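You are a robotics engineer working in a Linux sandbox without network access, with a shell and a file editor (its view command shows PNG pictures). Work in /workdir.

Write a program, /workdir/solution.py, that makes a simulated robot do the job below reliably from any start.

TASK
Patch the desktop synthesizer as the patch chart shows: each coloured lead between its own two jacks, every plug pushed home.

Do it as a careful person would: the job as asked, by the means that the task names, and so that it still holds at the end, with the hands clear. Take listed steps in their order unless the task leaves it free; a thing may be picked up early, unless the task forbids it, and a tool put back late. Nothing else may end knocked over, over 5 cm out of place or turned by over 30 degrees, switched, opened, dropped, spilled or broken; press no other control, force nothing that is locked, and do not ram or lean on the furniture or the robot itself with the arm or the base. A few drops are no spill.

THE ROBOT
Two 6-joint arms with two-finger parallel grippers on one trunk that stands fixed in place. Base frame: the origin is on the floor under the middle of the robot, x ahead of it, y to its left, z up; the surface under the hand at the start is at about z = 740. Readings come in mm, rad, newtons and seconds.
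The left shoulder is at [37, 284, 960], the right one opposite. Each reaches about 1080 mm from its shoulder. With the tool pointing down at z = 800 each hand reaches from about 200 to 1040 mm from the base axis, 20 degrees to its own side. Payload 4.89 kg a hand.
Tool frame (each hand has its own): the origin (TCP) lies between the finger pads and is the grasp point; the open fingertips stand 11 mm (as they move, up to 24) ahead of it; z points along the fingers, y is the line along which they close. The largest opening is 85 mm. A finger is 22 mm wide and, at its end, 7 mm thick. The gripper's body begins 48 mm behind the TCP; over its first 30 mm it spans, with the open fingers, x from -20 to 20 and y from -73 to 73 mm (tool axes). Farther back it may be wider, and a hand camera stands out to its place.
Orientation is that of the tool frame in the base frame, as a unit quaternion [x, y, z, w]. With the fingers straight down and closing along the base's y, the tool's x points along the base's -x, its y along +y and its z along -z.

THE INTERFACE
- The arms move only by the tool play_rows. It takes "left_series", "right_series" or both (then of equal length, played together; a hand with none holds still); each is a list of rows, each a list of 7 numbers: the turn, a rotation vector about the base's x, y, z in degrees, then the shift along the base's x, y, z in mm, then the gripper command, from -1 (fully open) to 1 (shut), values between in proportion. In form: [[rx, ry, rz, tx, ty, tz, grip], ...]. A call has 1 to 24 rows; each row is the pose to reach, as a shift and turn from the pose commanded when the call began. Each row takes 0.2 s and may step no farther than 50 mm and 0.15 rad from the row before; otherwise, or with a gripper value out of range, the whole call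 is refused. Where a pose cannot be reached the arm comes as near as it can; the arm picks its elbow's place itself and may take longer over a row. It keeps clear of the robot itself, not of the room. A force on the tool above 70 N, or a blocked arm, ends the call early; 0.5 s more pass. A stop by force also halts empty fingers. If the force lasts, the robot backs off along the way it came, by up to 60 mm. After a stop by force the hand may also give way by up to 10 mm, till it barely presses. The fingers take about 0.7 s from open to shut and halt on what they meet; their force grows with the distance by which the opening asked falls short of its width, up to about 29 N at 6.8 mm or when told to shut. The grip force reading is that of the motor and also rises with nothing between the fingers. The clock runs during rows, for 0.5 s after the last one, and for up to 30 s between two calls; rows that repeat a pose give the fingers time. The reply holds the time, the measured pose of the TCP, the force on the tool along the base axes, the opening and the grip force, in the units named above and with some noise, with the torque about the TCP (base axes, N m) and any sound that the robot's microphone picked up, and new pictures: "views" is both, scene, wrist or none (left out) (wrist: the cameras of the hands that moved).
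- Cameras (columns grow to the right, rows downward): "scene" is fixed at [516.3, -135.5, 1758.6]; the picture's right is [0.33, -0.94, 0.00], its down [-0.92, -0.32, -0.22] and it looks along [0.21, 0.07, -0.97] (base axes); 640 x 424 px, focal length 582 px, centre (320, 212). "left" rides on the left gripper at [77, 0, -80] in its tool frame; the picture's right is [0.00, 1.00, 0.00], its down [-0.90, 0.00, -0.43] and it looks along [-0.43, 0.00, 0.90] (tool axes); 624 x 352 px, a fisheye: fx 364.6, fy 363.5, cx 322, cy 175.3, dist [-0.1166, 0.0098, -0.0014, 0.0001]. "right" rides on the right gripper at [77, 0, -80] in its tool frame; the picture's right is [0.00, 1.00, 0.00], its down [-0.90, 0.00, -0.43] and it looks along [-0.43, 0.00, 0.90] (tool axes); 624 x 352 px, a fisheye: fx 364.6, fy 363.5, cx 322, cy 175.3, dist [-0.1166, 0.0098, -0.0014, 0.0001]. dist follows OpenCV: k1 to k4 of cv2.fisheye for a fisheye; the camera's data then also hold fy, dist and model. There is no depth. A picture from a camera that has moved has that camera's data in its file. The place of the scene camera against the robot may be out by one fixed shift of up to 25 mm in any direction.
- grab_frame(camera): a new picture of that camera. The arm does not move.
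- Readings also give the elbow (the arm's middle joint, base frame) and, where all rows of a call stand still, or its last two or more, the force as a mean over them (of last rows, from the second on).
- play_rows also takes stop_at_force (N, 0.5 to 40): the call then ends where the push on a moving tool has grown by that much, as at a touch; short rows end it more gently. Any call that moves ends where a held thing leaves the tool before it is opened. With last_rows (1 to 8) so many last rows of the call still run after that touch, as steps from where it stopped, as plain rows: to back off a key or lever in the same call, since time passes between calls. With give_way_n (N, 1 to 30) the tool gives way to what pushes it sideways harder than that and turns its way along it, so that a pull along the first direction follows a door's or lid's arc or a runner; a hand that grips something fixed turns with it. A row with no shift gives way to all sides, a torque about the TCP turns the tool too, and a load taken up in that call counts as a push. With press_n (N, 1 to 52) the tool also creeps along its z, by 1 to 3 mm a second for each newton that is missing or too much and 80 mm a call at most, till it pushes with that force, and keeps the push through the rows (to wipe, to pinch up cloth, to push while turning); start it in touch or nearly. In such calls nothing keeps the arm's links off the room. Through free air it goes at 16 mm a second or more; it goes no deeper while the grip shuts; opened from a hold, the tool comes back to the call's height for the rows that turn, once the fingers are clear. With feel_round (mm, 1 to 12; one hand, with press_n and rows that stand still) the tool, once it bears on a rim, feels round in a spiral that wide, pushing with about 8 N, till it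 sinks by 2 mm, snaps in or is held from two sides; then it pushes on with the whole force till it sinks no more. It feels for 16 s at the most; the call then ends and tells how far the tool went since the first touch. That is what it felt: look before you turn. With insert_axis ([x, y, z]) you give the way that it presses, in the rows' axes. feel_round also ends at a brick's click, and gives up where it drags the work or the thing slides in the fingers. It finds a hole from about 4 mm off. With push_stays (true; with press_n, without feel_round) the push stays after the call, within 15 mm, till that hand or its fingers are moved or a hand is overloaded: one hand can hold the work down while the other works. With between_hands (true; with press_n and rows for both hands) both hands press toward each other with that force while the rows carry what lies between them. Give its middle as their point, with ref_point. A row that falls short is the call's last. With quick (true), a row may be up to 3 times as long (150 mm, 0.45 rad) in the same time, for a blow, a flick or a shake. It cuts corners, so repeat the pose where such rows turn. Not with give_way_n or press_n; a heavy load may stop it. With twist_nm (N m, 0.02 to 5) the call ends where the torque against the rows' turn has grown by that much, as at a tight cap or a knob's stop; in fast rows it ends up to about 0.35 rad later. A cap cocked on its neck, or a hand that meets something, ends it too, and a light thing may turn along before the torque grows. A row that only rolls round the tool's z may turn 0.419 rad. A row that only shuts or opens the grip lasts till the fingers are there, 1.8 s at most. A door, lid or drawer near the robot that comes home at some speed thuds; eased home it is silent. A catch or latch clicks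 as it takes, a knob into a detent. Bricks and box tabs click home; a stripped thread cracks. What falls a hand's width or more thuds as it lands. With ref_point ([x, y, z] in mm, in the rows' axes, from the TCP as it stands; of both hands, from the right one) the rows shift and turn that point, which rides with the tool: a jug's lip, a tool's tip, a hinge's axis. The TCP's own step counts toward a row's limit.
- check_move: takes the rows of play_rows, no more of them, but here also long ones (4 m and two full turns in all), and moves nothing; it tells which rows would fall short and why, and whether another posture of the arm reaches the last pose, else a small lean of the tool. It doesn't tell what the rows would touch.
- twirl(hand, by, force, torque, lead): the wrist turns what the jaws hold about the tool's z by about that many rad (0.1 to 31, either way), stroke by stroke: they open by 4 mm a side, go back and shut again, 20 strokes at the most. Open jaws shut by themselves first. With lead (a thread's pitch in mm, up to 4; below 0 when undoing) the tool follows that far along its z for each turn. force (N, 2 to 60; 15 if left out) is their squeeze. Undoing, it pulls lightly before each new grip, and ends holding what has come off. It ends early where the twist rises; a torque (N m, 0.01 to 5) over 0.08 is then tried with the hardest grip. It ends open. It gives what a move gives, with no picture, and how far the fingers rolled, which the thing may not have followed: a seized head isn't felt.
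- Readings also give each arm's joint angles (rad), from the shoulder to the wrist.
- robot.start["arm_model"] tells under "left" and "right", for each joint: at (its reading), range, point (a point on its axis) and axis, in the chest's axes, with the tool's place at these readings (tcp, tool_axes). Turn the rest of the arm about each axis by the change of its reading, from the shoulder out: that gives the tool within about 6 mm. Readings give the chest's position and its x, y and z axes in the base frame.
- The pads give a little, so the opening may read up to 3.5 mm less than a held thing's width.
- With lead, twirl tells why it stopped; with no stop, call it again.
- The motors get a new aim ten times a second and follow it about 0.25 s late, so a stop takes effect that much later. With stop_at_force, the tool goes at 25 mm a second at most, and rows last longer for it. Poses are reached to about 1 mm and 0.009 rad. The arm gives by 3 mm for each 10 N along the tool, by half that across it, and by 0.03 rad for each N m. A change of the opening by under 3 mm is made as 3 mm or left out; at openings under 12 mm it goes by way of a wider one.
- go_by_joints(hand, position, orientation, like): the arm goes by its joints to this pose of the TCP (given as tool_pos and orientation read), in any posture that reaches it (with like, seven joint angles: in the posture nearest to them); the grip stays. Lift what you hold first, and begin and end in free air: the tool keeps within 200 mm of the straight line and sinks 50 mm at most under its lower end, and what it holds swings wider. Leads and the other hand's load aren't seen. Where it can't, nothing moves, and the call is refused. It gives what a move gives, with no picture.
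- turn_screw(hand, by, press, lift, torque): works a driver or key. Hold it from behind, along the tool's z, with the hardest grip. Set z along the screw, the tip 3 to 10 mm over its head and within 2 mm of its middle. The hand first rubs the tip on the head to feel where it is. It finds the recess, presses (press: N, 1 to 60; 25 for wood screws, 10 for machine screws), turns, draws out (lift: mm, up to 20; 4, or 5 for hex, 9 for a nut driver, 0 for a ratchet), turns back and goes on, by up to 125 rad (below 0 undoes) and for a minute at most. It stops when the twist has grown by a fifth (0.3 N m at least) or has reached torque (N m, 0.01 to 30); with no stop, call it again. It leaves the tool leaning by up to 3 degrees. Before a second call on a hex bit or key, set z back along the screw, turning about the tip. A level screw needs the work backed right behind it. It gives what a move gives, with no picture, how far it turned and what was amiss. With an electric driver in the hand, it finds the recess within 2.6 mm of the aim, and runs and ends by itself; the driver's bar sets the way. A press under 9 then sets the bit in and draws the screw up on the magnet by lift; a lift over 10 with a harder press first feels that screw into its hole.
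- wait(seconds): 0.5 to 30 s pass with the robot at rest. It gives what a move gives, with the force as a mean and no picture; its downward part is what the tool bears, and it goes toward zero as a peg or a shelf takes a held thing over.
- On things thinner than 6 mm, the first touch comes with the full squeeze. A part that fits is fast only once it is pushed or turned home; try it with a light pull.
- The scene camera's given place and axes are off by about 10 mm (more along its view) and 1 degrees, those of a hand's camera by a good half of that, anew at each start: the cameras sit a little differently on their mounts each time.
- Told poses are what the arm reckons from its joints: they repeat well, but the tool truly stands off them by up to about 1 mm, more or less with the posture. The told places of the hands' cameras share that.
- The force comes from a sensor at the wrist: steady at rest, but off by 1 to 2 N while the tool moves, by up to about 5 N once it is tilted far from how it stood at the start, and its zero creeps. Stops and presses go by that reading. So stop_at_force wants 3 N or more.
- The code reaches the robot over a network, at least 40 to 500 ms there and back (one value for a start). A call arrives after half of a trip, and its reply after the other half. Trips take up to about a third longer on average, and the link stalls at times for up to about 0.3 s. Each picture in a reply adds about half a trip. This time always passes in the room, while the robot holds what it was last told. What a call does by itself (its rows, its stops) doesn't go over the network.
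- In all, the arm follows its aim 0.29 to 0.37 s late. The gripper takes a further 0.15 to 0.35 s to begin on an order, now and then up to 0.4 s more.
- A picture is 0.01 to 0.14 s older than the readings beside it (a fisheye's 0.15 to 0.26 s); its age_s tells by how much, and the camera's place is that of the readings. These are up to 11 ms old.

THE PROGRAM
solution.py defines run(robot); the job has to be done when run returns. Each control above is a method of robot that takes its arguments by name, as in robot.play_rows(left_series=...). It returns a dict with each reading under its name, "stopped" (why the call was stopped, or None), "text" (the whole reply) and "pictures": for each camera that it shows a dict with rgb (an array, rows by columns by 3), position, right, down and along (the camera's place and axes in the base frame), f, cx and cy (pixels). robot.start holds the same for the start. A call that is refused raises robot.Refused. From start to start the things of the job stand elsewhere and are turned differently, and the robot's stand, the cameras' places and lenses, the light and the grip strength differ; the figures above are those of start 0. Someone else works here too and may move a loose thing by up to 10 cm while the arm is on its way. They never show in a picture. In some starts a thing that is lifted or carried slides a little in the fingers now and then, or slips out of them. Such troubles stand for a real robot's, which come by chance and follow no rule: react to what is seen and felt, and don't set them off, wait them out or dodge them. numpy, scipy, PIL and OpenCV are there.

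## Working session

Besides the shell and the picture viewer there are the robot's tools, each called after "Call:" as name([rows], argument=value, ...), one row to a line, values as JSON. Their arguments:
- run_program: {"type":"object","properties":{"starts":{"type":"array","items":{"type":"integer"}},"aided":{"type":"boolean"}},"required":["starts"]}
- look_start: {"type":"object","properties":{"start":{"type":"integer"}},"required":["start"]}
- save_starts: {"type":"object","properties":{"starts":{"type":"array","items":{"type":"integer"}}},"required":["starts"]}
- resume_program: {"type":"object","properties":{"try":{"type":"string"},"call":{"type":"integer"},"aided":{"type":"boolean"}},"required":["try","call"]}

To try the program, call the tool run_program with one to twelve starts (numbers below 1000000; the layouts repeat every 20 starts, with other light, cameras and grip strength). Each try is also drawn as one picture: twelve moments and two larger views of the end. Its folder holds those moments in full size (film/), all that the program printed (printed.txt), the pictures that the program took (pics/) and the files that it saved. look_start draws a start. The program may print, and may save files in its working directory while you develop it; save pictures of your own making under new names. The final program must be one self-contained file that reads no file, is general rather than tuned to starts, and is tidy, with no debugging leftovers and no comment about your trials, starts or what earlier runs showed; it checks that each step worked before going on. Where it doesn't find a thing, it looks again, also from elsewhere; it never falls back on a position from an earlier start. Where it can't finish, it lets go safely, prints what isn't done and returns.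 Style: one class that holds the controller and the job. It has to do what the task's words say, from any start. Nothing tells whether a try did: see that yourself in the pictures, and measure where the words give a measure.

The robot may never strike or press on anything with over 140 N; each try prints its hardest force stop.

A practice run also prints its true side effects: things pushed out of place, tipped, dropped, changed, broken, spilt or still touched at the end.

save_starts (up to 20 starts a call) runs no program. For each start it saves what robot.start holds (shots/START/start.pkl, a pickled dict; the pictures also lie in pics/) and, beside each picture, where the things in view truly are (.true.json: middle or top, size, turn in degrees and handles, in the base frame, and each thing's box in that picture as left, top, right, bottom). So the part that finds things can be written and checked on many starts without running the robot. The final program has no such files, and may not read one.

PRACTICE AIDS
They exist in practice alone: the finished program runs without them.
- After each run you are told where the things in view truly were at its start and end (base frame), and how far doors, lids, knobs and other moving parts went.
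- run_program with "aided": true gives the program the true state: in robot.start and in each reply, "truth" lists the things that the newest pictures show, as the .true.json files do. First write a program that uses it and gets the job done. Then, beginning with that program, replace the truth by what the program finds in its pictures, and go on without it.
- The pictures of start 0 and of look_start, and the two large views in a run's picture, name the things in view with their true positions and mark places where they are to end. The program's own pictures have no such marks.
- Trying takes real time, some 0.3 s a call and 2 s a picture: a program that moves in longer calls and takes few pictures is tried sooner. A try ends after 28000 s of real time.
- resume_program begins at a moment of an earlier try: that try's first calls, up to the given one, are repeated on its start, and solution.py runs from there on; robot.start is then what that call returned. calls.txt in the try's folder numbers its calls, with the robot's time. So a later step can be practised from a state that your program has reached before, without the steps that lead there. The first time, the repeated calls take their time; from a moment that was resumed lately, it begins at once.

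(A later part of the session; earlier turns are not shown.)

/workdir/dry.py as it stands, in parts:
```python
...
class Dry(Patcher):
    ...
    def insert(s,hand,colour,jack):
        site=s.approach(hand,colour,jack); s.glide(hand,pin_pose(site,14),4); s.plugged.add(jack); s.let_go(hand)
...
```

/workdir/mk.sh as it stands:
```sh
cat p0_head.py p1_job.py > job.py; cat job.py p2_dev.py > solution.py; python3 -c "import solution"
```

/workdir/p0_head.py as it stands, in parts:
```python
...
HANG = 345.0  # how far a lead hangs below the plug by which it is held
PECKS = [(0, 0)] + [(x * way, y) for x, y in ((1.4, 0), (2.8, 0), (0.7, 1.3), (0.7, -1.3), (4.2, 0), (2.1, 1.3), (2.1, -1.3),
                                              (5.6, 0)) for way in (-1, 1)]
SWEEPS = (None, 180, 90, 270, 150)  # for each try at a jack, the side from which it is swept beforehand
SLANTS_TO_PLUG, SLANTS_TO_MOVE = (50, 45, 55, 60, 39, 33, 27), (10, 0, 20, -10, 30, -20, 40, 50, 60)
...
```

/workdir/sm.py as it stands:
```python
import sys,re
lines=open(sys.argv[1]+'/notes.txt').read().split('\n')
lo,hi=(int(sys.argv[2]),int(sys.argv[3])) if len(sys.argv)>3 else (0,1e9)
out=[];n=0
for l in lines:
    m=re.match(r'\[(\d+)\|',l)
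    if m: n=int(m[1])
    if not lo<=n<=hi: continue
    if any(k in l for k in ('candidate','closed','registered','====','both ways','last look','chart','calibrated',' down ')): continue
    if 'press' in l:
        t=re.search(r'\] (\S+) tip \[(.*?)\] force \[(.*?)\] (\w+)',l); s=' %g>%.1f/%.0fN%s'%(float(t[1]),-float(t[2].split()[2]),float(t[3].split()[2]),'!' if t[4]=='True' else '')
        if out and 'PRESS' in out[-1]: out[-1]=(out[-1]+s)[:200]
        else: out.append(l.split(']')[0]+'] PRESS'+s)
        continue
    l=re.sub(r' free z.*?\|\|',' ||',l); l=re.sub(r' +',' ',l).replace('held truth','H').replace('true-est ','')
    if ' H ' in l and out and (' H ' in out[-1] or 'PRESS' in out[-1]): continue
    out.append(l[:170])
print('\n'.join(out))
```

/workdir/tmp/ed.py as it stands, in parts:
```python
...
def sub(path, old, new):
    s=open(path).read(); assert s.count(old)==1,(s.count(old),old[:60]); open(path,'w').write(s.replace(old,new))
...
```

```bash
cd /workdir && sed -n 421,780p p1_job.py
```

```text
            near = self.loose_plugs(views, colour, plug.middle, (130, 130))
            plug = closer = min(near, key=lambda other: length(other.middle - plug.middle), default=closer)
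        for along in (0.7, -0.7):
            if closer.scores.min() < 0.76:
                poor = closer.scores.argmin()
                others = [look_from(2 * poor - 1, along) if i == poor else view for i, view in enumerate(views)]
                closer, views = max((closer, views), (fitted(others), others), key=lambda fit: fit[0].scores.min())
        self.note("examined", colour, closer)
        if not self.is_loose_plug(closer):
            self.mistaken[colour].append(plug.middle)
            raise RuntimeError(f"the {colour} plug isn't where it was seen")
        return closer, views

    # Taking a plug

    def grasp_pose(self, grasp, plug):
        side = unit(grasp.side - plug.pin * (grasp.side @ plug.pin))
        return tool_pose(grasp.hold, plug.shoulder, plug.pin, side)

    def plan_grasp(self, hand, plug, slants, liked, opening=NARROW):
        """The best grasp with one of these slants that the arm and the room allow, or None.

        With a tight opening the hand may lean away from a wall, one finger brushing the floor.
        """
        tight = opening == TIGHT
        level = unit(np.cross(UP, -plug.pin) + [0, 1e-6, 0])
        rolls = np.arange(-180, 180, 7.5 if tight else 12) if tight or abs(plug.pin[2]) > 0.05 else (0,)
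        grasps = [SimpleNamespace(hand=hand, slant=slant, depth=depth, hold=hold_on_plug(slant, depth), opening=opening,
                                  side=from_rotvec(np.radians(roll) * plug.pin) @ level)
                  for slant, depth, roll in product(slants, (5, 3.5, 2.5) if tight else (8, 6.5, 5, 4), rolls)]
        poses = [self.grasp_pose(grasp, plug) for grasp in grasps]
        boxes = self.room() + self.standing_plugs()
        joints, pads, rest = self.margins(hand, poses, opening, boxes)
        ways = [unit(UP - axes[:, 2]) for _, axes in poses]
        before = self.margins(hand, [(tcp + 40 * way, axes) for (tcp, axes), way in zip(poses, ways)], opening, boxes)
        joints, rest = np.minimum(joints, before[0]), np.minimum(rest, before[2])
        cost = np.array([0.03 * abs(grasp.slant - liked) ** 1.6 + 3 * max(5 - grasp.depth, 0) - 0.3 * grasp.depth
                         + 6 * abs(grasp.side[2]) + 2 * axes[2, 2] for grasp, (_, axes) in zip(grasps, poses)])
        cost -= 0.3 * np.minimum(rest, 12) + 0.05 * np.minimum(joints, 30)
        cost[(joints < 0) | (pads < (-1 if tight else 0.4)) | (rest < -2 * tight) | (before[1] < 5)] = np.inf
        best = cost.argmin()
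        grasps[best].cost, grasps[best].way = cost[best], ways[best]
        return grasps[best] if np.isfinite(cost[best]) else None

    def slants_for(self, hand, jack, slants=SLANTS_TO_PLUG):
        """The slants with which a hand can push a plug into a jack."""
        return [slant for slant in slants if self.plan_insertion(hand, jack, hold_on_plug(slant, 5)) is not None]

    def choose_grasp(self, hands, plug, jack):
        """A grasp that serves to push the plug into the jack, else one that can at least move it, else None."""
        grasps = []
        for hand in hands:
            slants = self.slants_for(hand, jack)
            direct = self.plan_grasp(hand, plug, slants, 50) if slants else None
            grasp = (direct or self.plan_grasp(hand, plug, SLANTS_TO_MOVE, 10)
                     or self.plan_grasp(hand, plug, SLANTS_TO_MOVE, 10, TIGHT))
            if grasp:
                grasp.direct = direct is not None
                grasp.cost += 25 * (not grasp.direct) + 2 * (hand != self.nearer_hand(plug.middle))
                grasps.append(grasp)
        return min(grasps, key=lambda grasp: grasp.cost, default=None)

    def take(self, grasp, colour, plug, views):
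        """Grasp a plug after a last look from right above it, and lift it a little."""
        hand = grasp.hand
        self.note("grasp", grasp)
        self.take_over(hand)
        self.withdraw(hand)
        self.opening[hand] = grasp.opening
        tcp, axes = self.grasp_pose(grasp, plug)
        self.travel(hand, (tcp + 40 * grasp.way, axes), rest=2, picture=True)
        if views:
            sights = [self.sight(view, colour) for view in views + [self.view(hand, 170)]]
            final = fit_plug(sights, plug.shoulder, plug.pin, self.floor_under(plug.middle))
            self.note("last look", colour, final)
            telling = np.isfinite(sample(sights[-1][1], project(sights[-1][0], plug.middle), np.nan))
            if (telling and final.scores[-1] < 0.22) or length(final.middle - plug.middle) > 6:
                raise RuntimeError(f"the {colour} plug has moved")
            plug = final if final.score > plug.score - 0.05 else plug
        tcp, axes = self.grasp_pose(grasp, plug)
        tcp = tcp + max(0.9 - self.margins(hand, [(tcp, axes)], SHUT, self.room())[1][0], 0) * UP
        self.glide(hand, (tcp + 12 * grasp.way, axes), 15, rest=1)
        unloaded = self.force(hand)
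        self.glide(hand, (tcp, axes), 6, rest=2)
        self.note("down", self.pose(hand)[0] - tcp, self.force(hand) - unloaded)
        if length(self.force(hand) - unloaded) > 4:
            self.push_aside(hand, plug, length(self.force(hand) - unloaded) > 12)
            raise RuntimeError(f"the fingers met something beside the {colour} plug")
        self.set_fingers(hand, SHUT)
        tcp, axes = self.pose(hand)
        pin = unit(plug.pin @ axes * [1, 0, 1])
        self.hold[hand] = SimpleNamespace(shoulder=(plug.middle - tcp) @ axes * [1, 0, 1] + BODY / 2 * pin, pin=pin,
                                          taken_at=self.aim[hand])
        self.note("closed", self.readings[hand + "_opening"], self.hold[hand], grasp.hold)
        if not self.grips_plug(hand):
            self.let_go(hand)
            raise RuntimeError(f"the fingers didn't close on the {colour} plug alone")
        self.shift(hand, 30 * UP, 10, stop_at_force=20)

    def push_aside(self, hand, plug, thick):
        """Move what a finger has come down on beside a plug: drag a thick thing along, and spread the fingers."""
        tcp, axes = self.aim[hand]
        if thick:
            lines = [[(tcp + by * way * unit(plug.pin * LEVEL), axes) for by in range(0, 41, 5)] for way in (1, -1)]
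            self.play(hand, max((self.clear_part(hand, line) for line in lines), key=len), stop_at_force=25)
        self.set_fingers(hand, 55)

    def grips_plug(self, hand):
        return abs(self.readings[hand + "_opening"] - 2 * PLUG_RADIUS) < 1.8

    def let_go(self, hand):
        """Open the fingers a little and draw the hand back."""
        self.set_fingers(hand, NARROW)
        self.hold[hand] = None
        self.shift(hand, 25 * unit(0.2 * UP - self.aim[hand][1][:, 2]), 10)
        self.withdraw(hand)

    # Laying a plug down

    def takeable(self, middles, jack, boxes):
        """For plugs that lie at these points, in each of twelve headings: how well they could be taken to the jack."""
        ratings = [np.zeros((len(middles), 12))]
        for hand in HANDS:
            slants = self.slants_for(hand, jack)
            fits = []
            for slant in (slants[0], min(slants)) if slants else ():
                poses = [tool_pose(hold_on_plug(slant, 5), BODY / 2 * pin, pin, np.cross(UP, -pin)) for pin in circle(12)]
                joints, _, rest = self.margins(hand, [(at + tcp, axes) for at in middles for tcp, axes in poses], NARROW, boxes)
                fits.append(((joints > 5) & (rest > 3)).reshape(-1, 12))
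            ratings += [np.maximum(fits[0], 0.7 * fits[1])] if fits else []
        # A plug that is let go is turned by its cable, so the neighbouring headings count, too.
        rating = np.max(ratings, axis=0)
        return sum(share * np.roll(rating, k - 2, 1) for k, share in enumerate((0.12, 0.24, 0.28, 0.24, 0.12)))

    def free_place(self, hand, colour, near, jack, half, carry):
        """An open place near a plug's pose, within the lead's reach of a jack, where a plug can be taken well.

        half is the half width of the patch wanted; carry(place) gives the poses by which the hand gets it there.
        """
        axes, mouths = turn("z", self.synth[3]), jack_points(self.synth)
        middles = plane_points(self.synth[:3], axes, 300, 420, 15).reshape(-1, 3)
        wall = wall_distance(self.synth, middles)
        middles[:, 2] = np.where(wall < 0, self.synth[2], TABLE)
        taken = self.plugged | ({jack} - {None})

        def bare(half, off_edge=0.0):
            patches = middles[:, None] + plane_points(np.zeros(3), axes, half, half, half / 5).reshape(-1, 3)
            desk = np.max([sample(open_desk(view, colour), project(view, patches)) for view in self.desk_views], axis=0)
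            desk *= wall_distance(self.synth, patches) > 5
            desk[(patches - chart_frame(self.chart)[0]) @ turn("z", self.chart[2])[:, 0] < 15 - DESK_DEPTH] = off_edge
            panel = (wall_distance(self.synth, patches) < -5) & ((patches - self.synth[:3]) @ axes[:, 0] < 35)
            for other in taken:
                panel &= length(patches - mouths[other]) > 30
            return np.where(wall < 0, panel.mean(1) * (colour != "white"), desk.mean(1))

        def nearness(points, within):
            return ramp(length(middles[:, None] - np.reshape(points, (-1, 3))), within, 0).sum(1)

        patch = bare(half)
        cost = 300 * (1 - patch) + 0.1 * length(middles - near.middle)
        cost += (wall > 0) * (100 * (1 - bare(2 * half, 0.8)) + 0.5 * np.maximum(30 + 2 * half - wall, 0))
        if jack is not None:
            # The cable drags a plug that lies too far off, and lifts one that it has too short a run to.
            distance = length((middles - mouths[jack]) * LEVEL)
            beyond = np.maximum(distance - TETHER, 0)
            run = distance * np.mean(wall_distance(self.synth, np.linspace(middles, mouths[jack], 40)) > 0, axis=0)
            cost += 0.7 * beyond + (wall > 0) * 0.6 * np.maximum(100 + beyond - run, 0)
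        cost += (wall < 0) * 0.3 * np.maximum(abs((middles - self.synth[:3] + 45 * axes[:, 0]) @ axes) - [15, 60, 0], 0).sum(1)
        cost += 0.3 * np.maximum(30 - box_distance(self.arches(), middles + 60 * UP), 0)
        cost += 40 * nearness(self.laid[colour], 60) + 100 * nearness(
            [plug.middle for plug in sum(self.lying.values(), []) if length(plug.middle - near.middle) > 15], 50)
        best = np.argsort(np.where(patch > 0.6, cost, np.inf))[:min(250, np.sum(patch > 0.6))]
        target = self.next_jack(colour, near, jack)
        rating = self.takeable(middles[best] + PLUG_RADIUS * UP, target, self.room() + self.standing_plugs(50, taken))
        cost = cost[best, None] + 80 * (1 - rating) + circle(12) @ ([5, 0, 0] - 10 * near.pin)
        boxes = self.room() + self.standing_plugs(70, taken)
        for i, k in zip(*np.unravel_index(np.argsort(cost, axis=None), cost.shape)):
            pin = circle(12)[k]
            place = plug_at(middles[best[i]] + PLUG_RADIUS * UP + BODY / 2 * pin, pin)
            joints, _, rest = self.margins(hand, carry(place), NARROW, boxes)
            if joints.min() > 8 and rest.min() > 2:
                self.note("place", place.middle, k * 30, "bare", patch[best[i]], "rating", rating[i, k], "cost", cost[i, k])
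                self.laid[colour].append(place.middle)
                return place
        raise RuntimeError(f"there is no free place for the {colour} plug")

    def lay_down(self, hand, colour, near):
        """Put the held plug down where it can be taken afresh."""
        def carry(place):
            return [tool_pose(self.hold[hand], place.shoulder, place.pin, np.cross(UP, -place.pin))]

        place = self.free_place(hand, colour, near, next(iter(self.seated(colour)), None), 25, carry)
        tcp, axes = carry(place)[0]
        tcp = tcp + max(2 - self.margins(hand, [(tcp, axes)], SHUT, self.room())[1][0], 1) * UP
        self.travel(hand, (tcp + 30 * UP, axes), 25)
        self.glide(hand, (tcp, axes), 8)
        self.lying[colour] = [place]
        self.let_go(hand)

    def put_back(self, hand):
        """Put the held plug down where it was taken."""
        tcp, axes = self.hold[hand].taken_at
        self.travel(hand, (tcp + 30 * UP, axes), 25)
        self.glide(hand, (tcp + UP, axes), 8)
        self.let_go(hand)

    def hanging_pose(self, hand, point, facing):
        """The pose that lets the far end of the held lead hang down to a point."""
        ahead = unit((facing - self.shoulder[hand]) * LEVEL)
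        return tool_pose(self.hold[hand], point + HANG * UP - 25 * ahead, -UP, np.cross(UP, ahead))

    def lay_out(self, hand, colour, far_end, jack):
        """Lift the whole lead, and lay its far plug where it will stay while the held one goes to the jack."""
        def clear(place):
            crossing = box_distance(self.arches(), np.linspace(far_end.middle, place.middle, 20) + 80 * UP).min() < 0
            return self.synth[2] + (170 if crossing else 80)

        def carry(place):
            foot = place.middle - PLUG_RADIUS * UP
            steps = ((15, clear(place) - foot[2]), (15, -12), (-45, -50), (-135, -140))
            return [self.hanging_pose(hand, foot + along * place.pin + height * UP, foot) for along, height in steps]

        place = self.free_place(hand, colour, far_end, jack, 40, carry)
        above, *laying = carry(place)
        lifted = self.hanging_pose(hand, far_end.middle * LEVEL + clear(place) * UP, place.middle)
        self.travel(hand, self.within_reach(hand, lifted), 30)
        self.glide(hand, above, 25, rest=6)
        for pose in laying:
            self.glide(hand, pose, 12)
        self.lying[colour] = [place]

    def pull_clear(self, hand, colour, far_end):
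        """Lift the held lead high enough to draw it out of the seated leads' loops; gives the place under it."""
        below = self.beside_synth(self.nearer_hand(far_end.middle))
        self.note("pull clear", colour, self.within_reach(hand, self.hanging_pose(hand, below + 330 * UP, below))[0])
        self.travel(hand, self.within_reach(hand, self.hanging_pose(hand, below + 330 * UP, below)), 30)
        self.strayed.discard(colour)
        return plug_at(below, far_end.pin)

    def arrange(self, hand, colour, plug, others, jack):
        """Before a lead's first plug goes in, see that the rest of it lies free and its far plug can be taken."""
        far_end = (others + [plug])[0]
        caught = self.plugged and colour in self.strayed
        crowded = any(self.nearer_hand(other.middle) == self.nearer_hand(plug.middle)
                      for name in COLOURS if name != colour for other in self.lying[name])
        drawn = self.draw_out(hand, plug, [plug] + others)
        if caught or crowded or drawn or not others or wall_distance(self.synth, self.lying[colour][0].middle) < 60:
            self.lay_out(hand, colour, self.pull_clear(hand, colour, far_end) if caught else far_end, jack)

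    def swing_behind(self, hand, plug, jack):
        """Carry a lead's second plug high behind the jacks, where its cable would else trail over some to be filled."""
        mouths = jack_points(self.synth)
        waiting = [other for other in sum(self.patch.values(), []) if other not in self.plugged and other != jack]
        way = np.linspace(plug.middle, mouths[jack], 30)
        if np.any(length((way[:, None] - mouths[waiting]) * LEVEL) < 38):
            across = ((mouths[jack] + self.anchor) / 2 - self.synth[:3]) @ turn("z", self.synth[3])[:, 1]
            point = self.synth[:3] + turn("z", self.synth[3]) @ [50, across, 250 - HANG]
            self.note("swing", self.within_reach(hand, self.hanging_pose(hand, point, point))[0] - self.hanging_pose(hand, point, point)[0])
            self.travel(hand, self.within_reach(hand, self.hanging_pose(hand, point, point)), 30)

    # Leads that lie under the synthesizer

    def draw_out(self, hand, plug, plugs):
        """Pull the held plug along its own line till no part of the lead can be under the synthesizer."""
        behind = np.arange(BODY, LOOP, 5)
        under = [behind[(wall_distance(self.synth, end.middle - behind[:, None] * end.pin) < 5) & (end.middle[2] < TABLE + 9)]
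                 for end in plugs]
        far = min(1.4 * (LOOP - np.concatenate(under).min(initial=LOOP)), 220)
        tcp, axes = self.aim[hand]
        path = [(tcp - 15 * UP + by * unit(plug.pin * LEVEL), axes) for by in np.arange(0, far, 5)]
        if len(path) < 2:
            return False
        clear = np.min(self.margins(hand, path, SHUT, self.room(), self.hold[hand]), axis=0) > 0
        self.note("draw", far, clear.sum())
        self.play(hand, path[:max(np.cumprod(clear).sum(), 1)], stop_at_force=6)
        return True

    def free_from_foot(self, colour):
        """Where a lead lies looped round a foot, tip the synthesizer with both hands and set it down beside it."""
        plugs, axes = self.lying[colour], turn("z", self.synth[3])
        feet = self.synth[:3] + FEET @ axes.T
        folded = len(plugs) == 2 and plugs[0].pin @ plugs[1].pin > 0.9 and length(plugs[0].middle - plugs[1].middle) < 60
        if not folded or loop_distance(plugs, feet).min() > 20:
            return False
        ends = np.array([plug.middle + s * plug.pin for plug in sum(self.lying.values(), []) for s in (-BODY, BODY)])
        back = self.synth[:3] + SYNTH_HALF * [[1, -1, -1], [1, 1, -1]] @ axes.T
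        shifts = [by for by in (circle(24) * np.arange(20, 46, 5)[:, None, None]).reshape(-1, 3)
                  if wall_distance(self.synth, ends - by).min() > 6 and box_distance(self.room()[3:], back + by).min() > 12
                  and length((self.synth[:3] + by - self.first_place) * LEVEL) < 47]
        if not shifts:
            raise RuntimeError(f"there is no room to free the {colour} lead")
        by = max(shifts, key=lambda by: min(loop_distance(plugs, feet + by).min(), 42) - 0.05 * length(by)
                 + 0.1 * min(wall_distance(self.synth, ends - by).min(), 60))
        self.note("free from foot", loop_distance(plugs, feet), by, loop_distance(plugs, feet + by))
        self.move_synth(by, np.sign(FEET[loop_distance(plugs, feet).argmin(), 0]))
        return True

    def move_synth(self, by, end):
        """Squeeze the synthesizer's cheeks toward its front (end -1) or back (1), lift that end and slide it."""
        axes = turn("z", self.synth[3])
        inward = {hand: -SIDE[hand] * axes[:, 1] for hand in HANDS}
        for hand in HANDS:
            self.park(hand)
        for hand in HANDS:
            self.opening[hand] = SHUT
            z, y = unit(inward[hand] - UP), SIDE[hand] * axes[:, 0]
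            tool = np.array([np.cross(y, z), y, z]).T
            touch = self.synth[:3] + axes @ [30 * end, 0, -15] - (SYNTH_HALF[1] + 6) * inward[hand]
            tcp = touch - tool @ [-FINGER_HALF, 0, FINGER_TIP]
            self.travel(hand, (tcp + 60 * UP - 20 * inward[hand], tool))
            self.glide(hand, (tcp, tool), 15, rest=2)
        unloaded = {hand: self.force(hand) for hand in HANDS}

        def move(together=0.0, squeeze=0.0, rows=2):
            self.send({hand: [(tcp + min(k / rows, 1) * (together + squeeze * inward[hand]), tool) for k in range(1, rows + 3)]
                       for hand, (tcp, tool) in self.aim.items()})
            return min((unloaded[hand] - self.force(hand)) @ inward[hand] for hand in HANDS)

        if not any(move(squeeze=step) > 22 for step in [6] + [2] * 8):
            raise RuntimeError("the hands got no hold on the synthesizer")
        move(16 * UP, rows=4)
        move(by, rows=8)
        move(-15 * UP, rows=8)
        move(squeeze=-20, rows=4)
        move(80 * UP, rows=4)
        self.synth = self.synth + [*by, 0]
        self.look_at_synth("right")

    # Plugging in

    def plan_insertion(self, hand, jack, hold):
        """The best yaw of the hand for pushing a held plug into a jack, or None.

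        The hand shouldn't stand right over a seated plug: it would fold that one's cable down onto the jack.
        """
        yaws, mouths = self.synth[3] + np.arange(-100, 101, 10), jack_points(self.synth)
        home, above = ([tool_pose(hold, mouths[jack] + height * UP, -UP, turn("z", yaw)[:, 1]) for yaw in yaws]
                       for height in (0, 45))
        joints, _, rest = self.margins(hand, home, NARROW, self.room() + self.standing_plugs())
        joints = np.minimum(joints, self.margins(hand, above, NARROW, self.room())[0])
        cables = self.margins(hand, home, NARROW, self.standing_plugs(80))[2]
        others = (mouths[sorted(self.plugged)] - mouths[jack]) @ turn("z", yaws)
        over = np.max(ramp(abs(others[..., 1]), 40, 10) * ramp(abs(others[..., 0] + 45), 60, 30), axis=1, initial=0)
        cost = 0.1 * abs(yaws - self.synth[3]) - 0.4 * np.minimum(cables, 10) - 0.1 * np.minimum(joints, 25) + 15 * over
        cost[(joints < 0) | (rest < -1)] = np.inf
        return yaws[cost.argmin()] if np.isfinite(cost.min()) else None

    def register(self, view, jack):
        """Where a jack is, by the rings that a close view shows."""
        index, pixels = jack_sightings(view, self.synth, 10, 0.75)
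        mouths = jack_points(self.synth)
        near = length(mouths[index] - mouths[jack]) < 100
        index, pixels = index[near], pixels[near]
        if len(index) == 0:
            raise RuntimeError("the jacks aren't where they were")

        def misfit(x):
            return np.concatenate([(project(view, mouths[index] + x) - pixels).ravel(), x * [0.2, 0.2, 0.5]])

        fit = least_squares(misfit, np.zeros(3), loss="soft_l1", f_scale=0.5)
```

```bash
cd /workdir && sed -n 781,1072p p1_job.py; cat p2_dev.py; cat p3_res.py; cat tmp/ed.py
```

```text
        self.note("registered", index, fit.x, fit.fun)
        return mouths[jack] + fit.x

    def approach(self, hand, colour, jack):
        """Bring the held plug above a jack; gives the site: the jack's mouth, the hand's heading and its idle force."""
        hold = self.hold[hand]
        yaw = self.plan_insertion(hand, jack, hold)
        if yaw is None:
            raise RuntimeError(f"the {hand} hand can't bring the {colour} plug to its jack")
        self.note("insert", colour, JACKS[jack], "yaw", yaw)
        site = SimpleNamespace(hand=hand, hold=hold, axes=turn("z", yaw), mouth=jack_points(self.synth)[jack])
        steep = hold_on_plug(max(np.degrees(np.arcsin(hold.pin[2])), 39), 5)
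        self.travel(hand, tool_pose(steep, site.mouth + (PIN + 32) * UP, -UP, site.axes[:, 1]), 30, rest=2, picture=True)
        view = self.view(hand, 150)
        hold.shoulder[1] = finger_offset(view, *self.pose(hand))
        site.mouth = self.register(view, jack)
        self.glide(hand, pin_pose(site, -14), 10, rest=2)
        site.unloaded = self.force(hand)
        site.mouth += (self.aim[hand][0] - self.pose(hand)[0]) * LEVEL
        return site

    def press(self, site, goal, offset=(0, 0)):
        """Aim the pin's tip at a depth; tells the depth reached, the force, and whether the plug snapped in."""
        heard = self.glide(site.hand, pin_pose(site, goal, offset), 4, rest=2)
        tcp, axes = self.pose(site.hand)
        tip = tcp + axes @ (site.hold.shoulder + PIN * site.hold.pin)
        self.note("  press", np.array([*offset, 0.0]), goal, "tip", [0, 0, tip[2] - site.mouth[2]], "force", (self.force(site.hand) - site.unloaded) @ site.axes, "snap" in heard)
        return site.mouth[2] - tip[2], self.force(site.hand) - site.unloaded, "snap" in heard

    def feel_panel(self, site):
        """Learn how far the pin stands out of the fingers by touching the panel on both sides of the hole."""
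        if not self.grips_plug(site.hand) or self.press(site, -4)[1][2] > 3:
            return False
        depths = []
        for offset in ((0, -4.5), (0, 4.5)):
            self.glide(site.hand, pin_pose(site, -4, offset), 5)
            depths.append(self.press(site, 4, offset)[0])
            self.glide(site.hand, pin_pose(site, -4, offset), 5)
        site.hold.shoulder -= max(depths) * site.hold.pin
        self.note("  felt", depths)
        return True

    def sweep(self, site, heading):
        """Lift the pin off all cables, set it down beside the jack, and stroke over the panel to push them away."""
        hand, boxes = site.hand, self.room() + self.standing_plugs()
        rays = []
        for way in circle(6) @ turn("z", heading).T:
            ray = [pin_pose(site, -1, by * way[:2]) for by in range(0, 46, 5)]
            spare = np.array(self.margins(hand, ray, 2 * PLUG_RADIUS, boxes))
            rays.append(ray[:np.cumprod(np.all(spare >= np.minimum(spare[:, :1], 3) - 1, 0)).sum()])
        self.note("  sweep", heading, [5 * len(ray) - 5 for ray in rays])
        first = max(rays, key=lambda ray: min(len(ray), 7))
        tcp, axes = first[-1]
        self.shift(hand, 60 * UP, 10)
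        self.glide(hand, (tcp + 60 * UP, axes), 10)
        self.glide(hand, (tcp, axes), 5, stop_at_force=8)
        self.play(hand, first[::-1] + [pose for ray in rays if ray is not first for pose in ray + ray[::-1]], stop_at_force=8)

    def find_hole(self, site):
        """Peck round the jack till the pin sinks in; gives the depth at which the panel was last felt, or None."""
        rim = 0
        for offset in PECKS:
            self.glide(site.hand, pin_pose(site, rim - 3, offset), 4)
            depth = self.press(site, rim + 7, offset)[0]
            if depth > rim + 3:
                site.mouth += site.axes[:, :2] @ offset
                return rim
            rim = depth
            self.glide(site.hand, pin_pose(site, rim - 3, offset), 6)
            if rim > 3.5:
                self.shift(site.hand, 40 * UP, 8)
                raise RuntimeError("the plug gives way in the fingers")
        return None

    def push(self, site, rim):
        """Press on by stages, giving way to the side; tells the depth reached and whether the plug is home.

        Under a hard push the plug slides in the fingers: then the depth counts only after a leap through the catch.
        """
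        depth = rim
        for goal in rim + np.array([7.5, 11, 14.5, 20.5, 23, 25.5, 28, 30.5]):
            for _ in range(3):
                before = depth
                depth, force, snapped = self.press(site, goal)
                if snapped:
                    self.note("seat")
                    depth, force, _ = self.press(site, goal)
                    return depth, depth > PIN - 0.8 and (force[2] < 15.5 or depth - before > 3.3)
                if length(force[:2]) < 1.2:
                    break
                site.mouth += np.clip(force * LEVEL / 2.5, -1.5, 1.5)
            if force[2] > 13 and not 5.5 < depth - rim < 11.3:
                break
        return depth, False

    def regrip(self, site, depth):
        """Let the plug straighten in its hole, and take it again with the fingertips well behind its shoulder."""
        self.glide(site.hand, pin_pose(site, depth), 6)
        self.set_fingers(site.hand, LOOSE)
        site.hold.shoulder += (3.5 - (site.hold.shoulder - [FINGER_HALF, 0, FINGER_TIP]) @ site.hold.pin) * site.hold.pin
        self.glide(site.hand, pin_pose(site, depth), 4)
        self.set_fingers(site.hand, SHUT)

    def insert(self, hand, colour, jack):
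        """Push the held plug home. Where it stops short, as on a cable, pull it out, sweep round the jack and retry."""
        site = self.approach(hand, colour, jack)
        for heading in SWEEPS:
            if not self.feel_panel(site):
                break
            if heading:
                self.sweep(site, heading)
            rim = self.find_hole(site)
            if rim is None and not heading:
                self.glide(hand, pin_pose(site, -12), 4)
                continue
            if rim is None:
                break
            depth, home = self.push(site, rim)
            self.note("  pushed", depth, home)
            if depth < rim + 5.5:
                break
            if home or heading == SWEEPS[-1]:
                self.press(site, depth + 13)
                self.note("seat")
                self.glide(hand, pin_pose(site, depth + 1), 6, rest=1)
                self.plugged.add(jack)
                self.proud[jack] = not home
                return self.let_go(hand)
            self.regrip(site, depth)
            self.glide(hand, pin_pose(site, -12), 4, rest=2)
        self.shift(hand, 40 * UP, 8)
        raise RuntimeError(f"the {colour} plug didn't go into its jack")

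    # The job

    def next_jack(self, colour, plug, besides=None):
        """Of a lead's free jacks, the one that lies least past the panel's middle, else in the far row, else nearer."""
        side, mouths = SIDE[self.nearer_hand(plug.middle)], jack_points(self.synth)
        free = [jack for jack in self.patch[colour] if jack not in self.plugged and jack != besides]
        return min(free, key=lambda jack: (max(-side * JACK_AT[jack, 1], 0), JACKS[jack][1], length(mouths[jack] - plug.middle)))

    def dragged(self, plug, jack):
        """Where a plug will lie once the lead's other end has been taken to the jack."""
        mouth = jack_points(self.synth)[jack]
        away = (plug.middle - mouth) * LEVEL
        return plug_at(plug.shoulder - max(length(away) - TETHER, 0) * unit(away), plug.pin)

    def pick(self, colour, plugs):
        """The loose plug that is best to take, as seen closely, with its grasp and the views; None if none can be."""
        jack = self.next_jack(colour, plugs[0])
        options = [(plug, self.choose_grasp(HANDS, plug, jack)) for plug in plugs]
        for plug, grasp in sorted(options, key=lambda o: o[1].cost - 30 * o[0].score if o[1] else np.inf):
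            hand = grasp.hand if grasp else self.nearer_hand(plug.middle)
            plug, views = self.examine(hand, colour, plug)
            grasp, other = (self.choose_grasp([which], plug, jack) for which in (hand, OTHER[hand]))
            if other and (not grasp or other.direct > grasp.direct):
                plug, views = self.examine(other.hand, colour, plug)
                grasp = self.choose_grasp([other.hand], plug, jack)
            if grasp:
                return plug, grasp, views
        return None

    def unplug(self, colour):
        """Pull a lead's seated plug out again, from above, to get at its other end; gives the hand and the jack."""
        jack = self.seated(colour)[0]
        plug = plug_at(jack_points(self.synth)[jack], -UP)
        self.plugged.remove(jack)
        try:
            slants = {hand: self.slants_for(hand, jack, range(40, 71, 10)) for hand in HANDS}
            grasps = [self.plan_grasp(hand, plug, slants[hand], 50) for hand in HANDS if slants[hand]]
            grasp = min(filter(None, grasps), key=lambda grasp: grasp.cost, default=None)
            if not grasp:
                raise RuntimeError(f"neither {colour} plug can be grasped")
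            self.take(grasp, colour, plug, [])
        finally:
            if not any(self.hold.values()):
                self.plugged.add(jack)
        return grasp.hand, jack

    def advance(self, colour):
        """Take the next step with a lead: free it, move one of its plugs to a better place, or seat one."""
        self.desk_views = []
        self.anchor = next((jack_points(self.synth)[jack] + (BODY + BOOT) * UP for jack in self.seated(colour)), None)
        plugs = self.search(colour)
        if self.free_from_foot(colour):
            return
        stuck = self.seated(colour) and self.failures % 4 == 3
        picked = self.pick(colour, plugs) if plugs and not stuck else None
        if picked:
            plug, grasp, views = picked
            hand, jack = grasp.hand, self.next_jack(colour, plug)
            others = [other for other in plugs if length(other.middle - plug.middle) > 11][-1:]
            self.taken_from = plug
            self.take(grasp, colour, plug, views)
            if not grasp.direct:
                self.lay_down(hand, colour, plug)
                self.lying[colour] += others
                return
            self.lying[colour] = [self.dragged(other, jack) for other in others]
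            if self.seated(colour):
                self.swing_behind(hand, plug, jack)
            else:
                self.arrange(hand, colour, plug, others, jack)
        elif self.seated(colour):
            self.taken_from = plug_at(self.beside_synth(self.nearer_hand(jack_points(self.synth)[self.seated(colour)[0]])), -UP)
            hand, jack = self.unplug(colour)
            self.anchor = None
            self.lay_out(hand, colour, self.pull_clear(hand, colour, (plugs + [self.taken_from])[0]), jack)
        else:
            raise RuntimeError(f"no {colour} plug can be {'grasped' if plugs else 'found'}")
        self.insert(hand, colour, jack)

    def recover(self, colour):
        """After a failed step: lay down what a hand still holds, get clear, and make sure of the synthesizer."""
        for hand in HANDS:
            if self.hold[hand] is not None and self.readings[hand + "_opening"] > 2:
                if not self.attempt(self.lay_down, hand, colour, self.taken_from) and self.hold[hand] is not None:
                    self.attempt(self.put_back, hand)
            self.hold[hand] = None
            if self.opening[hand] == SHUT:
                self.set_fingers(hand, NARROW)
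            self.withdraw(hand)
            if self.pose(hand)[0][2] < self.synth[2] + 60:
                self.shift(hand, 50 * UP, 15)
        self.look_at_synth(self.nearer_hand(self.synth[:3] * [1, -1, 1]))

    def inspect(self):
        """Look into the jacks from three sides, and forget every plug whose jack is seen bare."""
        hand = "left" if self.synth[1] > 0 else "right"
        self.attempt(self.look_at_synth, hand)
        axes = turn("z", self.synth[3])
        views = [self.look(hand, self.jack_field(), 260, axes @ [-0.7, y, 0.65], self.synth[3]) for y in (-0.5, 0, 0.5)]
        bare = np.concatenate([jack_sightings(view, self.synth, 4, 0.78)[0] for view in views])
        self.note("inspected", sorted(self.plugged), np.bincount(bare, minlength=14))
        self.plugged -= {jack for jack in self.plugged if np.sum(bare == jack) >= 2}

    def survey(self):
        self.synth = self.locate_synth()
        for hand in HANDS:
            self.calibrate_camera(hand)
            if self.chart is None:
                self.study_chart(hand)
        if self.chart is None:
            raise RuntimeError("the chart couldn't be read")
        self.first_place = self.synth[:3]
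        for place in map(self.beside_synth, HANDS[::-1]):
            views = self.overview(place)
            for colour in COLOURS:
                self.lying[colour] = max(self.lying[colour], self.loose_plugs(views, colour, place, (230, 260)), key=credit)
        self.note("surveyed", {colour: [plug.middle.round() for plug in plugs] for colour, plugs in self.lying.items()})

    def order(self):
        """The order of the leads in which the fewest plugs come to stand before a jack that is still to be filled."""
        def blocked(order):
            return sum(JACKS[front] == (JACKS[behind][0], 1) for first, later in combinations(order, 2)
                       for front, behind in product(self.patch[first], self.patch[later]))

        return min(permutations(COLOURS), key=blocked)

    def attempt(self, step, *arguments):
        try:
            step(*arguments)
        except Exception as trouble:
            print(f"Trouble: {trouble}.")
            return False
        return True

    def unfinished(self):
        return [colour for colour in COLOURS if not self.patch or len(self.seated(colour)) < 2]

    def work(self):
        if self.attempt(self.survey) or self.attempt(self.survey):
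            for colour in COLOURS:
                if not self.attempt(self.free_from_foot, colour):
                    self.attempt(self.recover, colour)
            for _ in range(3):
                for colour, _ in product(self.order(), range(8)):
                    if colour in self.unfinished():
                        self.failures = 0 if self.attempt(self.advance, colour) else self.failures + 1
                        if self.failures:
                            self.attempt(self.recover, colour)
                self.attempt(self.inspect)
                if not self.unfinished():
                    break
            for hand in HANDS:
                self.attempt(self.park, hand)
        left = [colour for colour in COLOURS if colour in self.unfinished() or any(map(self.proud.get, self.patch[colour]))]
        print(f"Not done: not both plugs are home in {', '.join(left)}." if left else "All leads are patched.")


def run(robot):
    Patcher(robot).work()


# ---- development hooks ----
import pickle, time, traceback, os
LIMIT=12
np.set_printoptions(precision=2, suppress=True, linewidth=200)
def fmt(w):
    if isinstance(w, SimpleNamespace):
        if hasattr(w,'score'): return 'mid %s head %.0f el %.1f sc %.2f %s'%(w.middle.round(1),np.degrees(np.arctan2(w.pin[1],w.pin[0]))%360,np.degrees(np.arcsin(w.pin[2])),w.score,w.scores)+(' free z %.1f el %.1f sc %.2f'%(w.free.middle[2],np.degrees(np.arcsin(w.free.pin[2])),w.free.score) if hasattr(w,'free') else '')
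        if hasattr(w,'slant'): return '%s slant %s depth %s side_z %.2f cost %.1f'%(w.hand,w.slant,w.depth,w.side[2],w.cost)
        if hasattr(w,'shoulder'): return 'hold %s %.1f'%(w.shoulder.round(1),np.degrees(np.arctan2(w.pin[2],w.pin[0])))
    if isinstance(w,list): return str(np.array(w))
    if isinstance(w,(float,np.floating)): return '%.2f'%w
    return str(w)
class Spy:
    def __init__(s,r): s.r=r; s.start=r.start; s.Refused=r.Refused; s.n=0; s.truth={}; s.clock=0
    def __getattr__(s,name):
        def call(**k):
            rep=getattr(s.r,name)(**k); s.n+=1; s.clock=rep.get('clock',s.clock)
            if rep.get('truth') is not None: s.truth=rep['truth']
            return rep
        return call
class Dev(Patcher):
    def __init__(s,robot):
        super().__init__(Spy(robot)); s.f=open('notes.txt','w'); s.nv=0; os.makedirs('views',exist_ok=True)
    def note(s,*words):
        if words[0]=='seat' and s.robot.truth:
            h=[h for h in HANDS if s.hold[h]][0]; s.robot.grab_frame(camera=h); T=[x for x in s.robot.truth if 'plug' in x['name']]
            if T: x=min(T,key=lambda x:length(x['centre']-s.pose(h)[0])); words=('  seat z',x['centre'][2],'tilt',x['tilt'])
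        t='[%d|%.0f|v%d] '%(s.robot.n,s.robot.clock,s.nv)+' '.join(map(fmt,words))
        p=[w for w in words if isinstance(w,SimpleNamespace) and hasattr(w,'score')]
        T=[x for x in s.robot.truth if 'plug' in x['name']]
        if p and T:
            c=p[0].shoulder-10*p[0].pin; x=min(T,key=lambda x:length(x['centre']-c)); e=c-x['centre']
            t+=' || %s along %.1f side %.1f z %.1f tilt %s'%(x['name'][:3],e@p[0].pin,np.cross(p[0].pin,e)[2],e[2],x['tilt'])
        s.f.write(t+'\n'); s.f.flush()
    def view(s,hand,distance):
        v=super().view(hand,distance); s.nv+=1
        d=SimpleNamespace(**{k:x for k,x in vars(v).items() if k!='told'}); d.hand=hand; d.tool=s.pose(hand); d.truth=s.robot.truth; d.hold=s.hold[hand]; d.synth=s.synth; d.call=s.robot.n; d.opening=s.readings[hand+'_opening']; d.plugged=set(s.plugged); d.chart=s.chart
        pickle.dump(d,open('views/%03d.pkl'%s.nv,'wb')); return v
    def attempt(s,step,*a):
        try: step(*a)
        except KeyboardInterrupt: raise
        except Exception as e:
            if not isinstance(e,RuntimeError): s.note(traceback.format_exc())
            s.note('TROUBLE',step.__name__,e); s.troubles=getattr(s,'troubles',0)+1; print(str(e)[:50])
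            if s.troubles>=LIMIT: raise KeyboardInterrupt('too many')
            return False
        return True
    def play(s,hand,poses,rest=0,picture=False,**o):
        try: r=super().play(hand,poses,rest,picture,**o)
        except RuntimeError as e: s.note('PLAY',e); raise
        if picture and s.hold[hand] is not None:
            T=[x for x in s.robot.truth if 'plug' in x['name']]; tcp,ax=s.pose(hand); h=s.hold[hand]
            if T:
                c=tcp+ax@(h.shoulder-10*h.pin); x=min(T,key=lambda x:length(x['centre']-c))
                s.note('    held truth',x['name'][:3],'true-est',np.array(x['centre'])-c,'tilt',x['tilt'],'yaw',x['yaw'],'est tilt %.1f'%np.degrees(np.arccos(abs((ax@h.pin)[2]))),'open',s.readings[hand+'_opening'])
        return r
    def advance(s,colour):
        pickle.dump({k:getattr(s,k) for k in ('mount','cast','synth','chart','patch','plugged','lying','first_place','opening')},open('state_%d.pkl'%s.robot.n,'wb'))
        s.note('==== advance',colour)
        return super().advance(colour)
def run(robot):
    d=Dev(robot); t=time.time()
    try: d.work()
    except BaseException: d.note(traceback.format_exc()); print(traceback.format_exc()[-60:])
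    print('clock',d.robot.clock,'real',round(time.time()-t))


# ---- resume harness ----
import re, glob
CASES=eval(open('/workdir/tmp/cases.txt').read())
def run(robot):
    clock=robot.start['clock']
    for tr,call in CASES:
        d='/workdir/runs/'+tr
        t=float([l for l in open(d+'/calls.txt') if l.split()[0]==str(call)][0].split()[1])
        if abs(t-clock)<0.3: break
    else: raise SystemExit('no case')
    sts=sorted(int(re.findall(r'state_(\d+)',f)[0]) for f in glob.glob(d+'/state_*.pkl')); st=max(n for n in sts if n<=call)
    D=Dev(robot); vars(D).update(pickle.load(open(f'{d}/state_{st}.pkl','rb')))
    L=[l for l in open(d+'/notes.txt') if l.startswith('[') and '|' in l and int(l[1:].split('|')[0])<=call]
    colour=[l for l in L if '==== advance' in l][-1].split()[-1]
    t0=time.time()
    if st==call:
        for _ in range(4):
            n=len(D.plugged)
            if not D.attempt(D.advance,colour): D.attempt(D.recover,colour)
            if len(D.plugged)>n: break
    else:
        hand=[l for l in L if '] grasp ' in l][-1].split('grasp ')[1].split()[0]
        m=re.search(r'hold \[(.*?)\] (\S+)',[l for l in L if '] closed ' in l][-1]); a=np.radians(float(m[2]))
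        D.hold[hand]=SimpleNamespace(shoulder=np.array(list(map(float,m[1].split()))),pin=np.array([np.cos(a),0,np.sin(a)]),taken_at=D.pose(hand))
        D.opening[hand]=SHUT; D.taken_from=plug_at(D.beside_synth(hand),-UP)
        D.anchor=next((jack_points(D.synth)[j]+34*UP for j in D.seated(colour)),None)
        jack=JACKS.index(eval(re.search(r'\(.*?\)',[l for l in L if '] insert ' in l][-1])[0]))
        D.attempt(D.insert,hand,colour,jack)
    D.attempt(D.inspect)
    print(*[l.split(']',1)[1].strip()[:30] for l in open('notes.txt') if 'pushed' in l or 'seat z' in l or 'felt' in l],sep='; ')
import re
def sub(path, old, new):
    s=open(path).read(); assert s.count(old)==1,(s.count(old),old[:60]); open(path,'w').write(s.replace(old,new))
def method(name, new, path='p1_job.py', indent='    '):
    s=open(path).read()
    m=re.search(r'^%sdef %s\(.*?(?=^%s(?:def |# )|^\S|\Z)'%(indent,name,indent),s,re.S|re.M) if indent else re.search(r'^def %s\(.*?\n(?=\n\n\S|\Z)'%name,s,re.S|re.M)
    assert m,name
    tail=re.search(r'\n*$',m[0])[0]
    open(path,'w').write(s[:m.start()]+(new.strip('\n')+tail if new else '')+s[m.end():])
```

```bash
cd /workdir && python3 - <<'E'
import sys; sys.path.insert(0,'tmp')
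from ed import *
sub('p0_head.py','''PECKS = [(0, 0)] + [(x * way, y) for x, y in ((1.4, 0), (2.8, 0), (0.7, 1.3), (0.7, -1.3), (4.2, 0), (2.1, 1.3), (2.1, -1.3),
                                              (5.6, 0)) for way in (-1, 1)]
''','''PECKS = [(0, 0)] + [(way * x, y) for x, y in ((1.4, 0), (2.8, 0), (4.2, 0), (0.7, 1.3), (0.7, -1.3),
                                              (2.1, 1.3), (2.1, -1.3), (5.6, 0)) for way in (-1, 1)]
''')
E
sh mk.sh; nproc; cat dry.py | head -80; cat tmp/cases.txt; ls runs | tail -30
```

```text
2
"""kinematic dry run of the planning on all layouts"""
from job import *
import pickle,sys,traceback
from plan_view import things
np.set_printoptions(precision=0,suppress=True,linewidth=200)
class Fake:
    class Refused(Exception): pass
    def __init__(s,k):
        s.start=pickle.load(open(f'shots/{k}/start.pkl','rb')); s.r=dict(s.start); s.t=0
    def play_rows(s,**k):
        r=dict(s.r); s.t+=0.7
        for h in HANDS:
            rows=k.get(h+'_series')
            if not rows: continue
            a=np.array([[0]*7]+rows,float); assert len(rows)<=24
            d=length(np.diff(a[:,3:6],axis=0)); assert d.max()<=50
            R=Rotation.from_rotvec(np.radians(a[:,:3])); assert (R[1:]*R[:-1].inv()).magnitude().max()<=0.15
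            s.t+=np.maximum(0.2,d/25 if 'stop_at_force' in k else 0).sum() if 'stop_at_force' in k else 0.2*len(rows)
            r[h+'_tool_pos']=np.array(r[h+'_tool_pos'])+a[-1,3:6]; r[h+'_orientation']=(R[-1]*Rotation.from_quat(r[h+'_orientation'])).as_quat()
            r[h+'_opening']=max((1-a[-1,6])*42.5,11.5)
        r['stopped']=None; r['text']='snap'; s.r=r; return r
class Dry(Patcher):
    def __init__(s,k):
        super().__init__(Fake(k)); s.k=k; s.log=[]
        s.true={c:[plug_at(np.array(x['centre'])+10*p,p,score=.9,credit=.9) for x in things(k) if x['name']==c+' mini plug' for p in [turn('z',x['yaw']+90)[:,0]]] for c in COLOURS}
    def note(s,*w):
        if w[0].strip() in('route',):
            if w[1]<-3: s.log.append('route%.0f%s'%(w[1],w[2]))
            else: s.log.append('%d/%d'%w[2])
        if w[0]=='place': s.log.append('place%s@%d r%.1f c%.0f'%(((w[1]-s.synth[:3])@turn('z',s.synth[3]))[:2].round().astype(int),w[2],w[6],w[8]))
        if w[0]=='swing': s.log.append('swing%d'%length(w[1]))
        if w[0]=='insert': s.log.append('%s y%d'%(w[2],w[4]-s.synth[3]))
        if w[0] in('draw','free from foot'): s.log.append(w[0])
        if w[0]=='grasp': s.log.append('%s%d%s'%(w[1].hand[0],w[1].slant,'' if w[1].direct else 'MOVE'))
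    def view(s,hand,d): return None
    def survey(s):
        s.synth=s.locate_synth(); s.chart=np.array([round((s.synth[0]+145)/50)*50+3,round(s.synth[1]/50)*50,0.]); s.first_place=s.synth[:3]
        s.patch=dict(red=[0,2],blue=[1,6],yellow=[3,8],green=[9,10],white=[7,11]); s.lying=dict(s.true)
    def search(s,c):
        s.log.append('\n   '+c); s.overview(np.mean([p.middle for p in s.lying[c]],0)); s.desk_views=[None]; s.side=SIDE[s.nearer_hand(s.lying[c][0].middle)]
        for p in s.lying[c]: p.score=.9
        return s.lying[c]
    def examine(s,hand,c,plug):
        above=unit(UP+[-.3,0,0]); across=unit(np.cross(plug.pin,above))
        for side in(-1,1): s.look(hand,plug.middle,190,above+.8*side*across+.3*UP)
        return plug,[]
    def look_at_synth(s,hand): s.look(hand,s.jack_field(),260,[-.25,0,1],s.synth[3])
    def force(s,h):
        hold=s.hold[h]
        if hold is None: return np.zeros(3)
        t,a=s.pose(h); return UP*2*max(s.synth[2]-(t+a@hold.shoulder)[2],0)*(abs((a@hold.pin)[2])>0.99)
    def insert(s,hand,colour,jack):
        site=s.approach(hand,colour,jack); s.glide(hand,pin_pose(site,14),4); s.plugged.add(jack); s.let_go(hand)
    def register(s,v,j): return jack_points(s.synth)[j]
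    def move_synth(s,by,end): s.synth=s.synth+[*by,0]
    def inspect(s):
        hand="left" if s.synth[1]>0 else "right"; s.look_at_synth(hand)
        for y in(-.5,0,.5): s.look(hand,s.jack_field(),260,turn('z',s.synth[3])@[-.7,y,.65],s.synth[3])
    def attempt(s,step,*a):
        step(*a); return True
import job
def run(k):
    d=Dry(k); x0,y0=d.locate_synth()[:2]
    job.open_desk=lambda v,c:None; job.project=lambda v,p,o=project: p if v is None else o(v,p); job.sample=lambda im,p,*a,o=sample: ((p[...,0]>x0-240)&(p[...,0]<x0+100)&((p[...,1]-y0)*d.side>-190))*1. if im is None else o(im,p,*a)
    job.print=lambda *a:None; job.finger_offset=lambda *a:0.
    try: d.work(); r='ok'
    except Exception as e: r='FAIL '+traceback.format_exc()[-500:]
    return '%d %s t=%.0f %s'%(k,r,d.robot.t,' '.join(d.log) if V or r!='ok' else ' '.join(x for x in d.log if any(w in x for w in('route','MOVE','place','foot','swing'))))
V='-v' in sys.argv
if __name__=='__main__':
    from multiprocessing import Pool
    ks=[int(a) for a in sys.argv[1:] if a!='-v'] or range(20)
    with Pool(4,maxtasksperchild=1) as P:
        for r in P.imap(run,ks): print(r)
[('018_start34',252),('018_start39',322),('017_start22',245),('017_start26',219),('017_start28',276),('017_start31',309),('017_start29',250),('017_start32',204)]
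021_start34
022_start39
023_start22
024_start31
025_start60
025_start62
025_start64
025_start65
025_start67
025_start68
025_start69
025_start71
025_start73
025_start74
025_start77
025_start78
026_start81
026_start83
026_start85
026_start86
026_start88
026_start89
026_start90
026_start92
026_start93
026_start95
026_start96
026_start99
027_start89
028_start89
```

```bash
cd /workdir && time OMP_NUM_THREADS=1 timeout 560 python3 dry.py 0 6 8 9 2 13; python3 sm.py runs/026_start86 270 330 | cut -c1-200 | head -70
```

```text
0 ok t=775 place[-30 -60]@150 r0.9 c13 swing0 place[  0 255]@210 r0.9 c28 swing0 place[-120  240]@210 r1.0 c45 swing0
6 ok t=766 place[-30 -60]@120 r1.0 c12 swing0 place[-90 270]@180 r1.0 c31 swing0 place[-150  195]@240 r1.0 c39 swing0
8 ok t=776 place[-30 -60]@120 r0.9 c21 swing0 place[-30 255]@210 r0.9 c18 swing0 place[-120  255]@210 r1.0 c43 swing0
9 ok t=775 free from foot place[-45 -60]@150 r0.9 c13 swing0 place[-165  255]@210 r1.0 c26 swing0 place[-165  195]@210 r0.9 c33 swing0
2 ok t=789 place[-30 -60]@150 r1.0 c5 swing0 place[-15 270]@180 r1.0 c27 place[ -75 -285]@180 r1.0 c-6 swing0 place[ -15 -105]@150 r1.0 c66
13 ok t=813 place[-30 -60]@120 r0.9 c22 swing0 l10MOVE place[-30 330]@180 r1.0 c-4 place[  0 270]@210 r0.9 c25 swing0 place[-60 255]@210 r1.0 c70 swing0
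[270|722|v59] PRESS 4>-1.8/11N
[271|723|v59] felt [-1.52 -1.82]
[273|726|v59] PRESS 7>4.3/5N 7.5>4.4/5N 11>8.1/6N 14.5>8.9/10N 20.5>13.9/12N!
[278|732|v59] seat z 800.00 tilt 0
[279|734|v59] PRESS 20.5>13.9/12N
[279|734|v59] pushed 13.94 True
[280|736|v59] PRESS 26.94>15.6/23N
[281|736|v59] seat z 800.00 tilt 0
[301|806|v72] examined green mid [741.3 207.9 745.9] head 209 el 0.0 sc 0.68 [0.69 0.64] || gre along 0.8 side -1.6 z -0.1 tilt 90
[301|806|v72] grasp left slant 39 depth 5 side_z 0.00 cost -6.8
[305|817|v73] TROUBLE advance the fingers met something beside the green plug
[307|823|v74] relocated [737.5 -39.05 789.25 -2.74] [737.71 -39.64 789.25 -2.53] 8
[327|891|v90] examined green mid [741.7 208. 745.9] head 211 el 0.0 sc 0.66 [0.67 0.63] || gre along 0.4 side -1.3 z -0.1 tilt 90
[327|891|v90] grasp left slant 39 depth 5 side_z 0.00 cost -6.8
real	2m28.901s
user	4m38.748s
sys	0m6.248s
```

```bash
cd /workdir && ls runs/026_start86/state_* runs/026_start89/state_*; grep -n "advance\|TROUBLE\|pull clear" runs/026_start89/notes.txt | cut -c1-160
```

```text
runs/026_start86/state_109.pkl
runs/026_start86/state_162.pkl
runs/026_start86/state_18.pkl
runs/026_start86/state_205.pkl
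runs/026_start86/state_246.pkl
runs/026_start86/state_286.pkl
runs/026_start86/state_307.pkl
runs/026_start86/state_333.pkl
runs/026_start86/state_350.pkl
runs/026_start86/state_373.pkl
runs/026_start86/state_392.pkl
runs/026_start86/state_418.pkl
runs/026_start86/state_431.pkl
runs/026_start86/state_450.pkl
runs/026_start86/state_500.pkl
runs/026_start86/state_518.pkl
runs/026_start86/state_571.pkl
runs/026_start86/state_589.pkl
runs/026_start86/state_602.pkl
runs/026_start86/state_615.pkl
runs/026_start86/state_66.pkl
runs/026_start86/state_666.pkl
runs/026_start89/state_123.pkl
runs/026_start89/state_175.pkl
runs/026_start89/state_18.pkl
runs/026_start89/state_217.pkl
runs/026_start89/state_259.pkl
runs/026_start89/state_304.pkl
runs/026_start89/state_355.pkl
runs/026_start89/state_400.pkl
runs/026_start89/state_450.pkl
runs/026_start89/state_482.pkl
runs/026_start89/state_516.pkl
runs/026_start89/state_580.pkl
runs/026_start89/state_612.pkl
runs/026_start89/state_667.pkl
runs/026_start89/state_73.pkl
runs/026_start89/state_734.pkl
32:[18|68|v15] ==== advance red
73:[73|222|v22] ==== advance red
111:[123|349|v29] ==== advance blue
147:[175|497|v38] ==== advance blue
180:[217|608|v47] ==== advance yellow
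213:[259|712|v54] ==== advance yellow
251:[304|832|v61] ==== advance green
282:[355|990|v68] ==== advance green
317:[400|1116|v75] ==== advance white
355:[450|1268|v82] ==== advance white
386:[479|1386|v97] TROUBLE advance the fingers didn't close on the white plug alone
388:[482|1398|v98] ==== advance white
423:[513|1522|v115] TROUBLE advance the fingers didn't close on the white plug alone
425:[516|1534|v116] ==== advance white
474:[580|1738|v129] ==== advance white
503:[609|1846|v146] TROUBLE advance the fingers didn't close on the white plug alone
505:[612|1857|v147] ==== advance white
551:[667|2043|v156] ==== advance white
607:[734|2277|v173] ==== advance white
```

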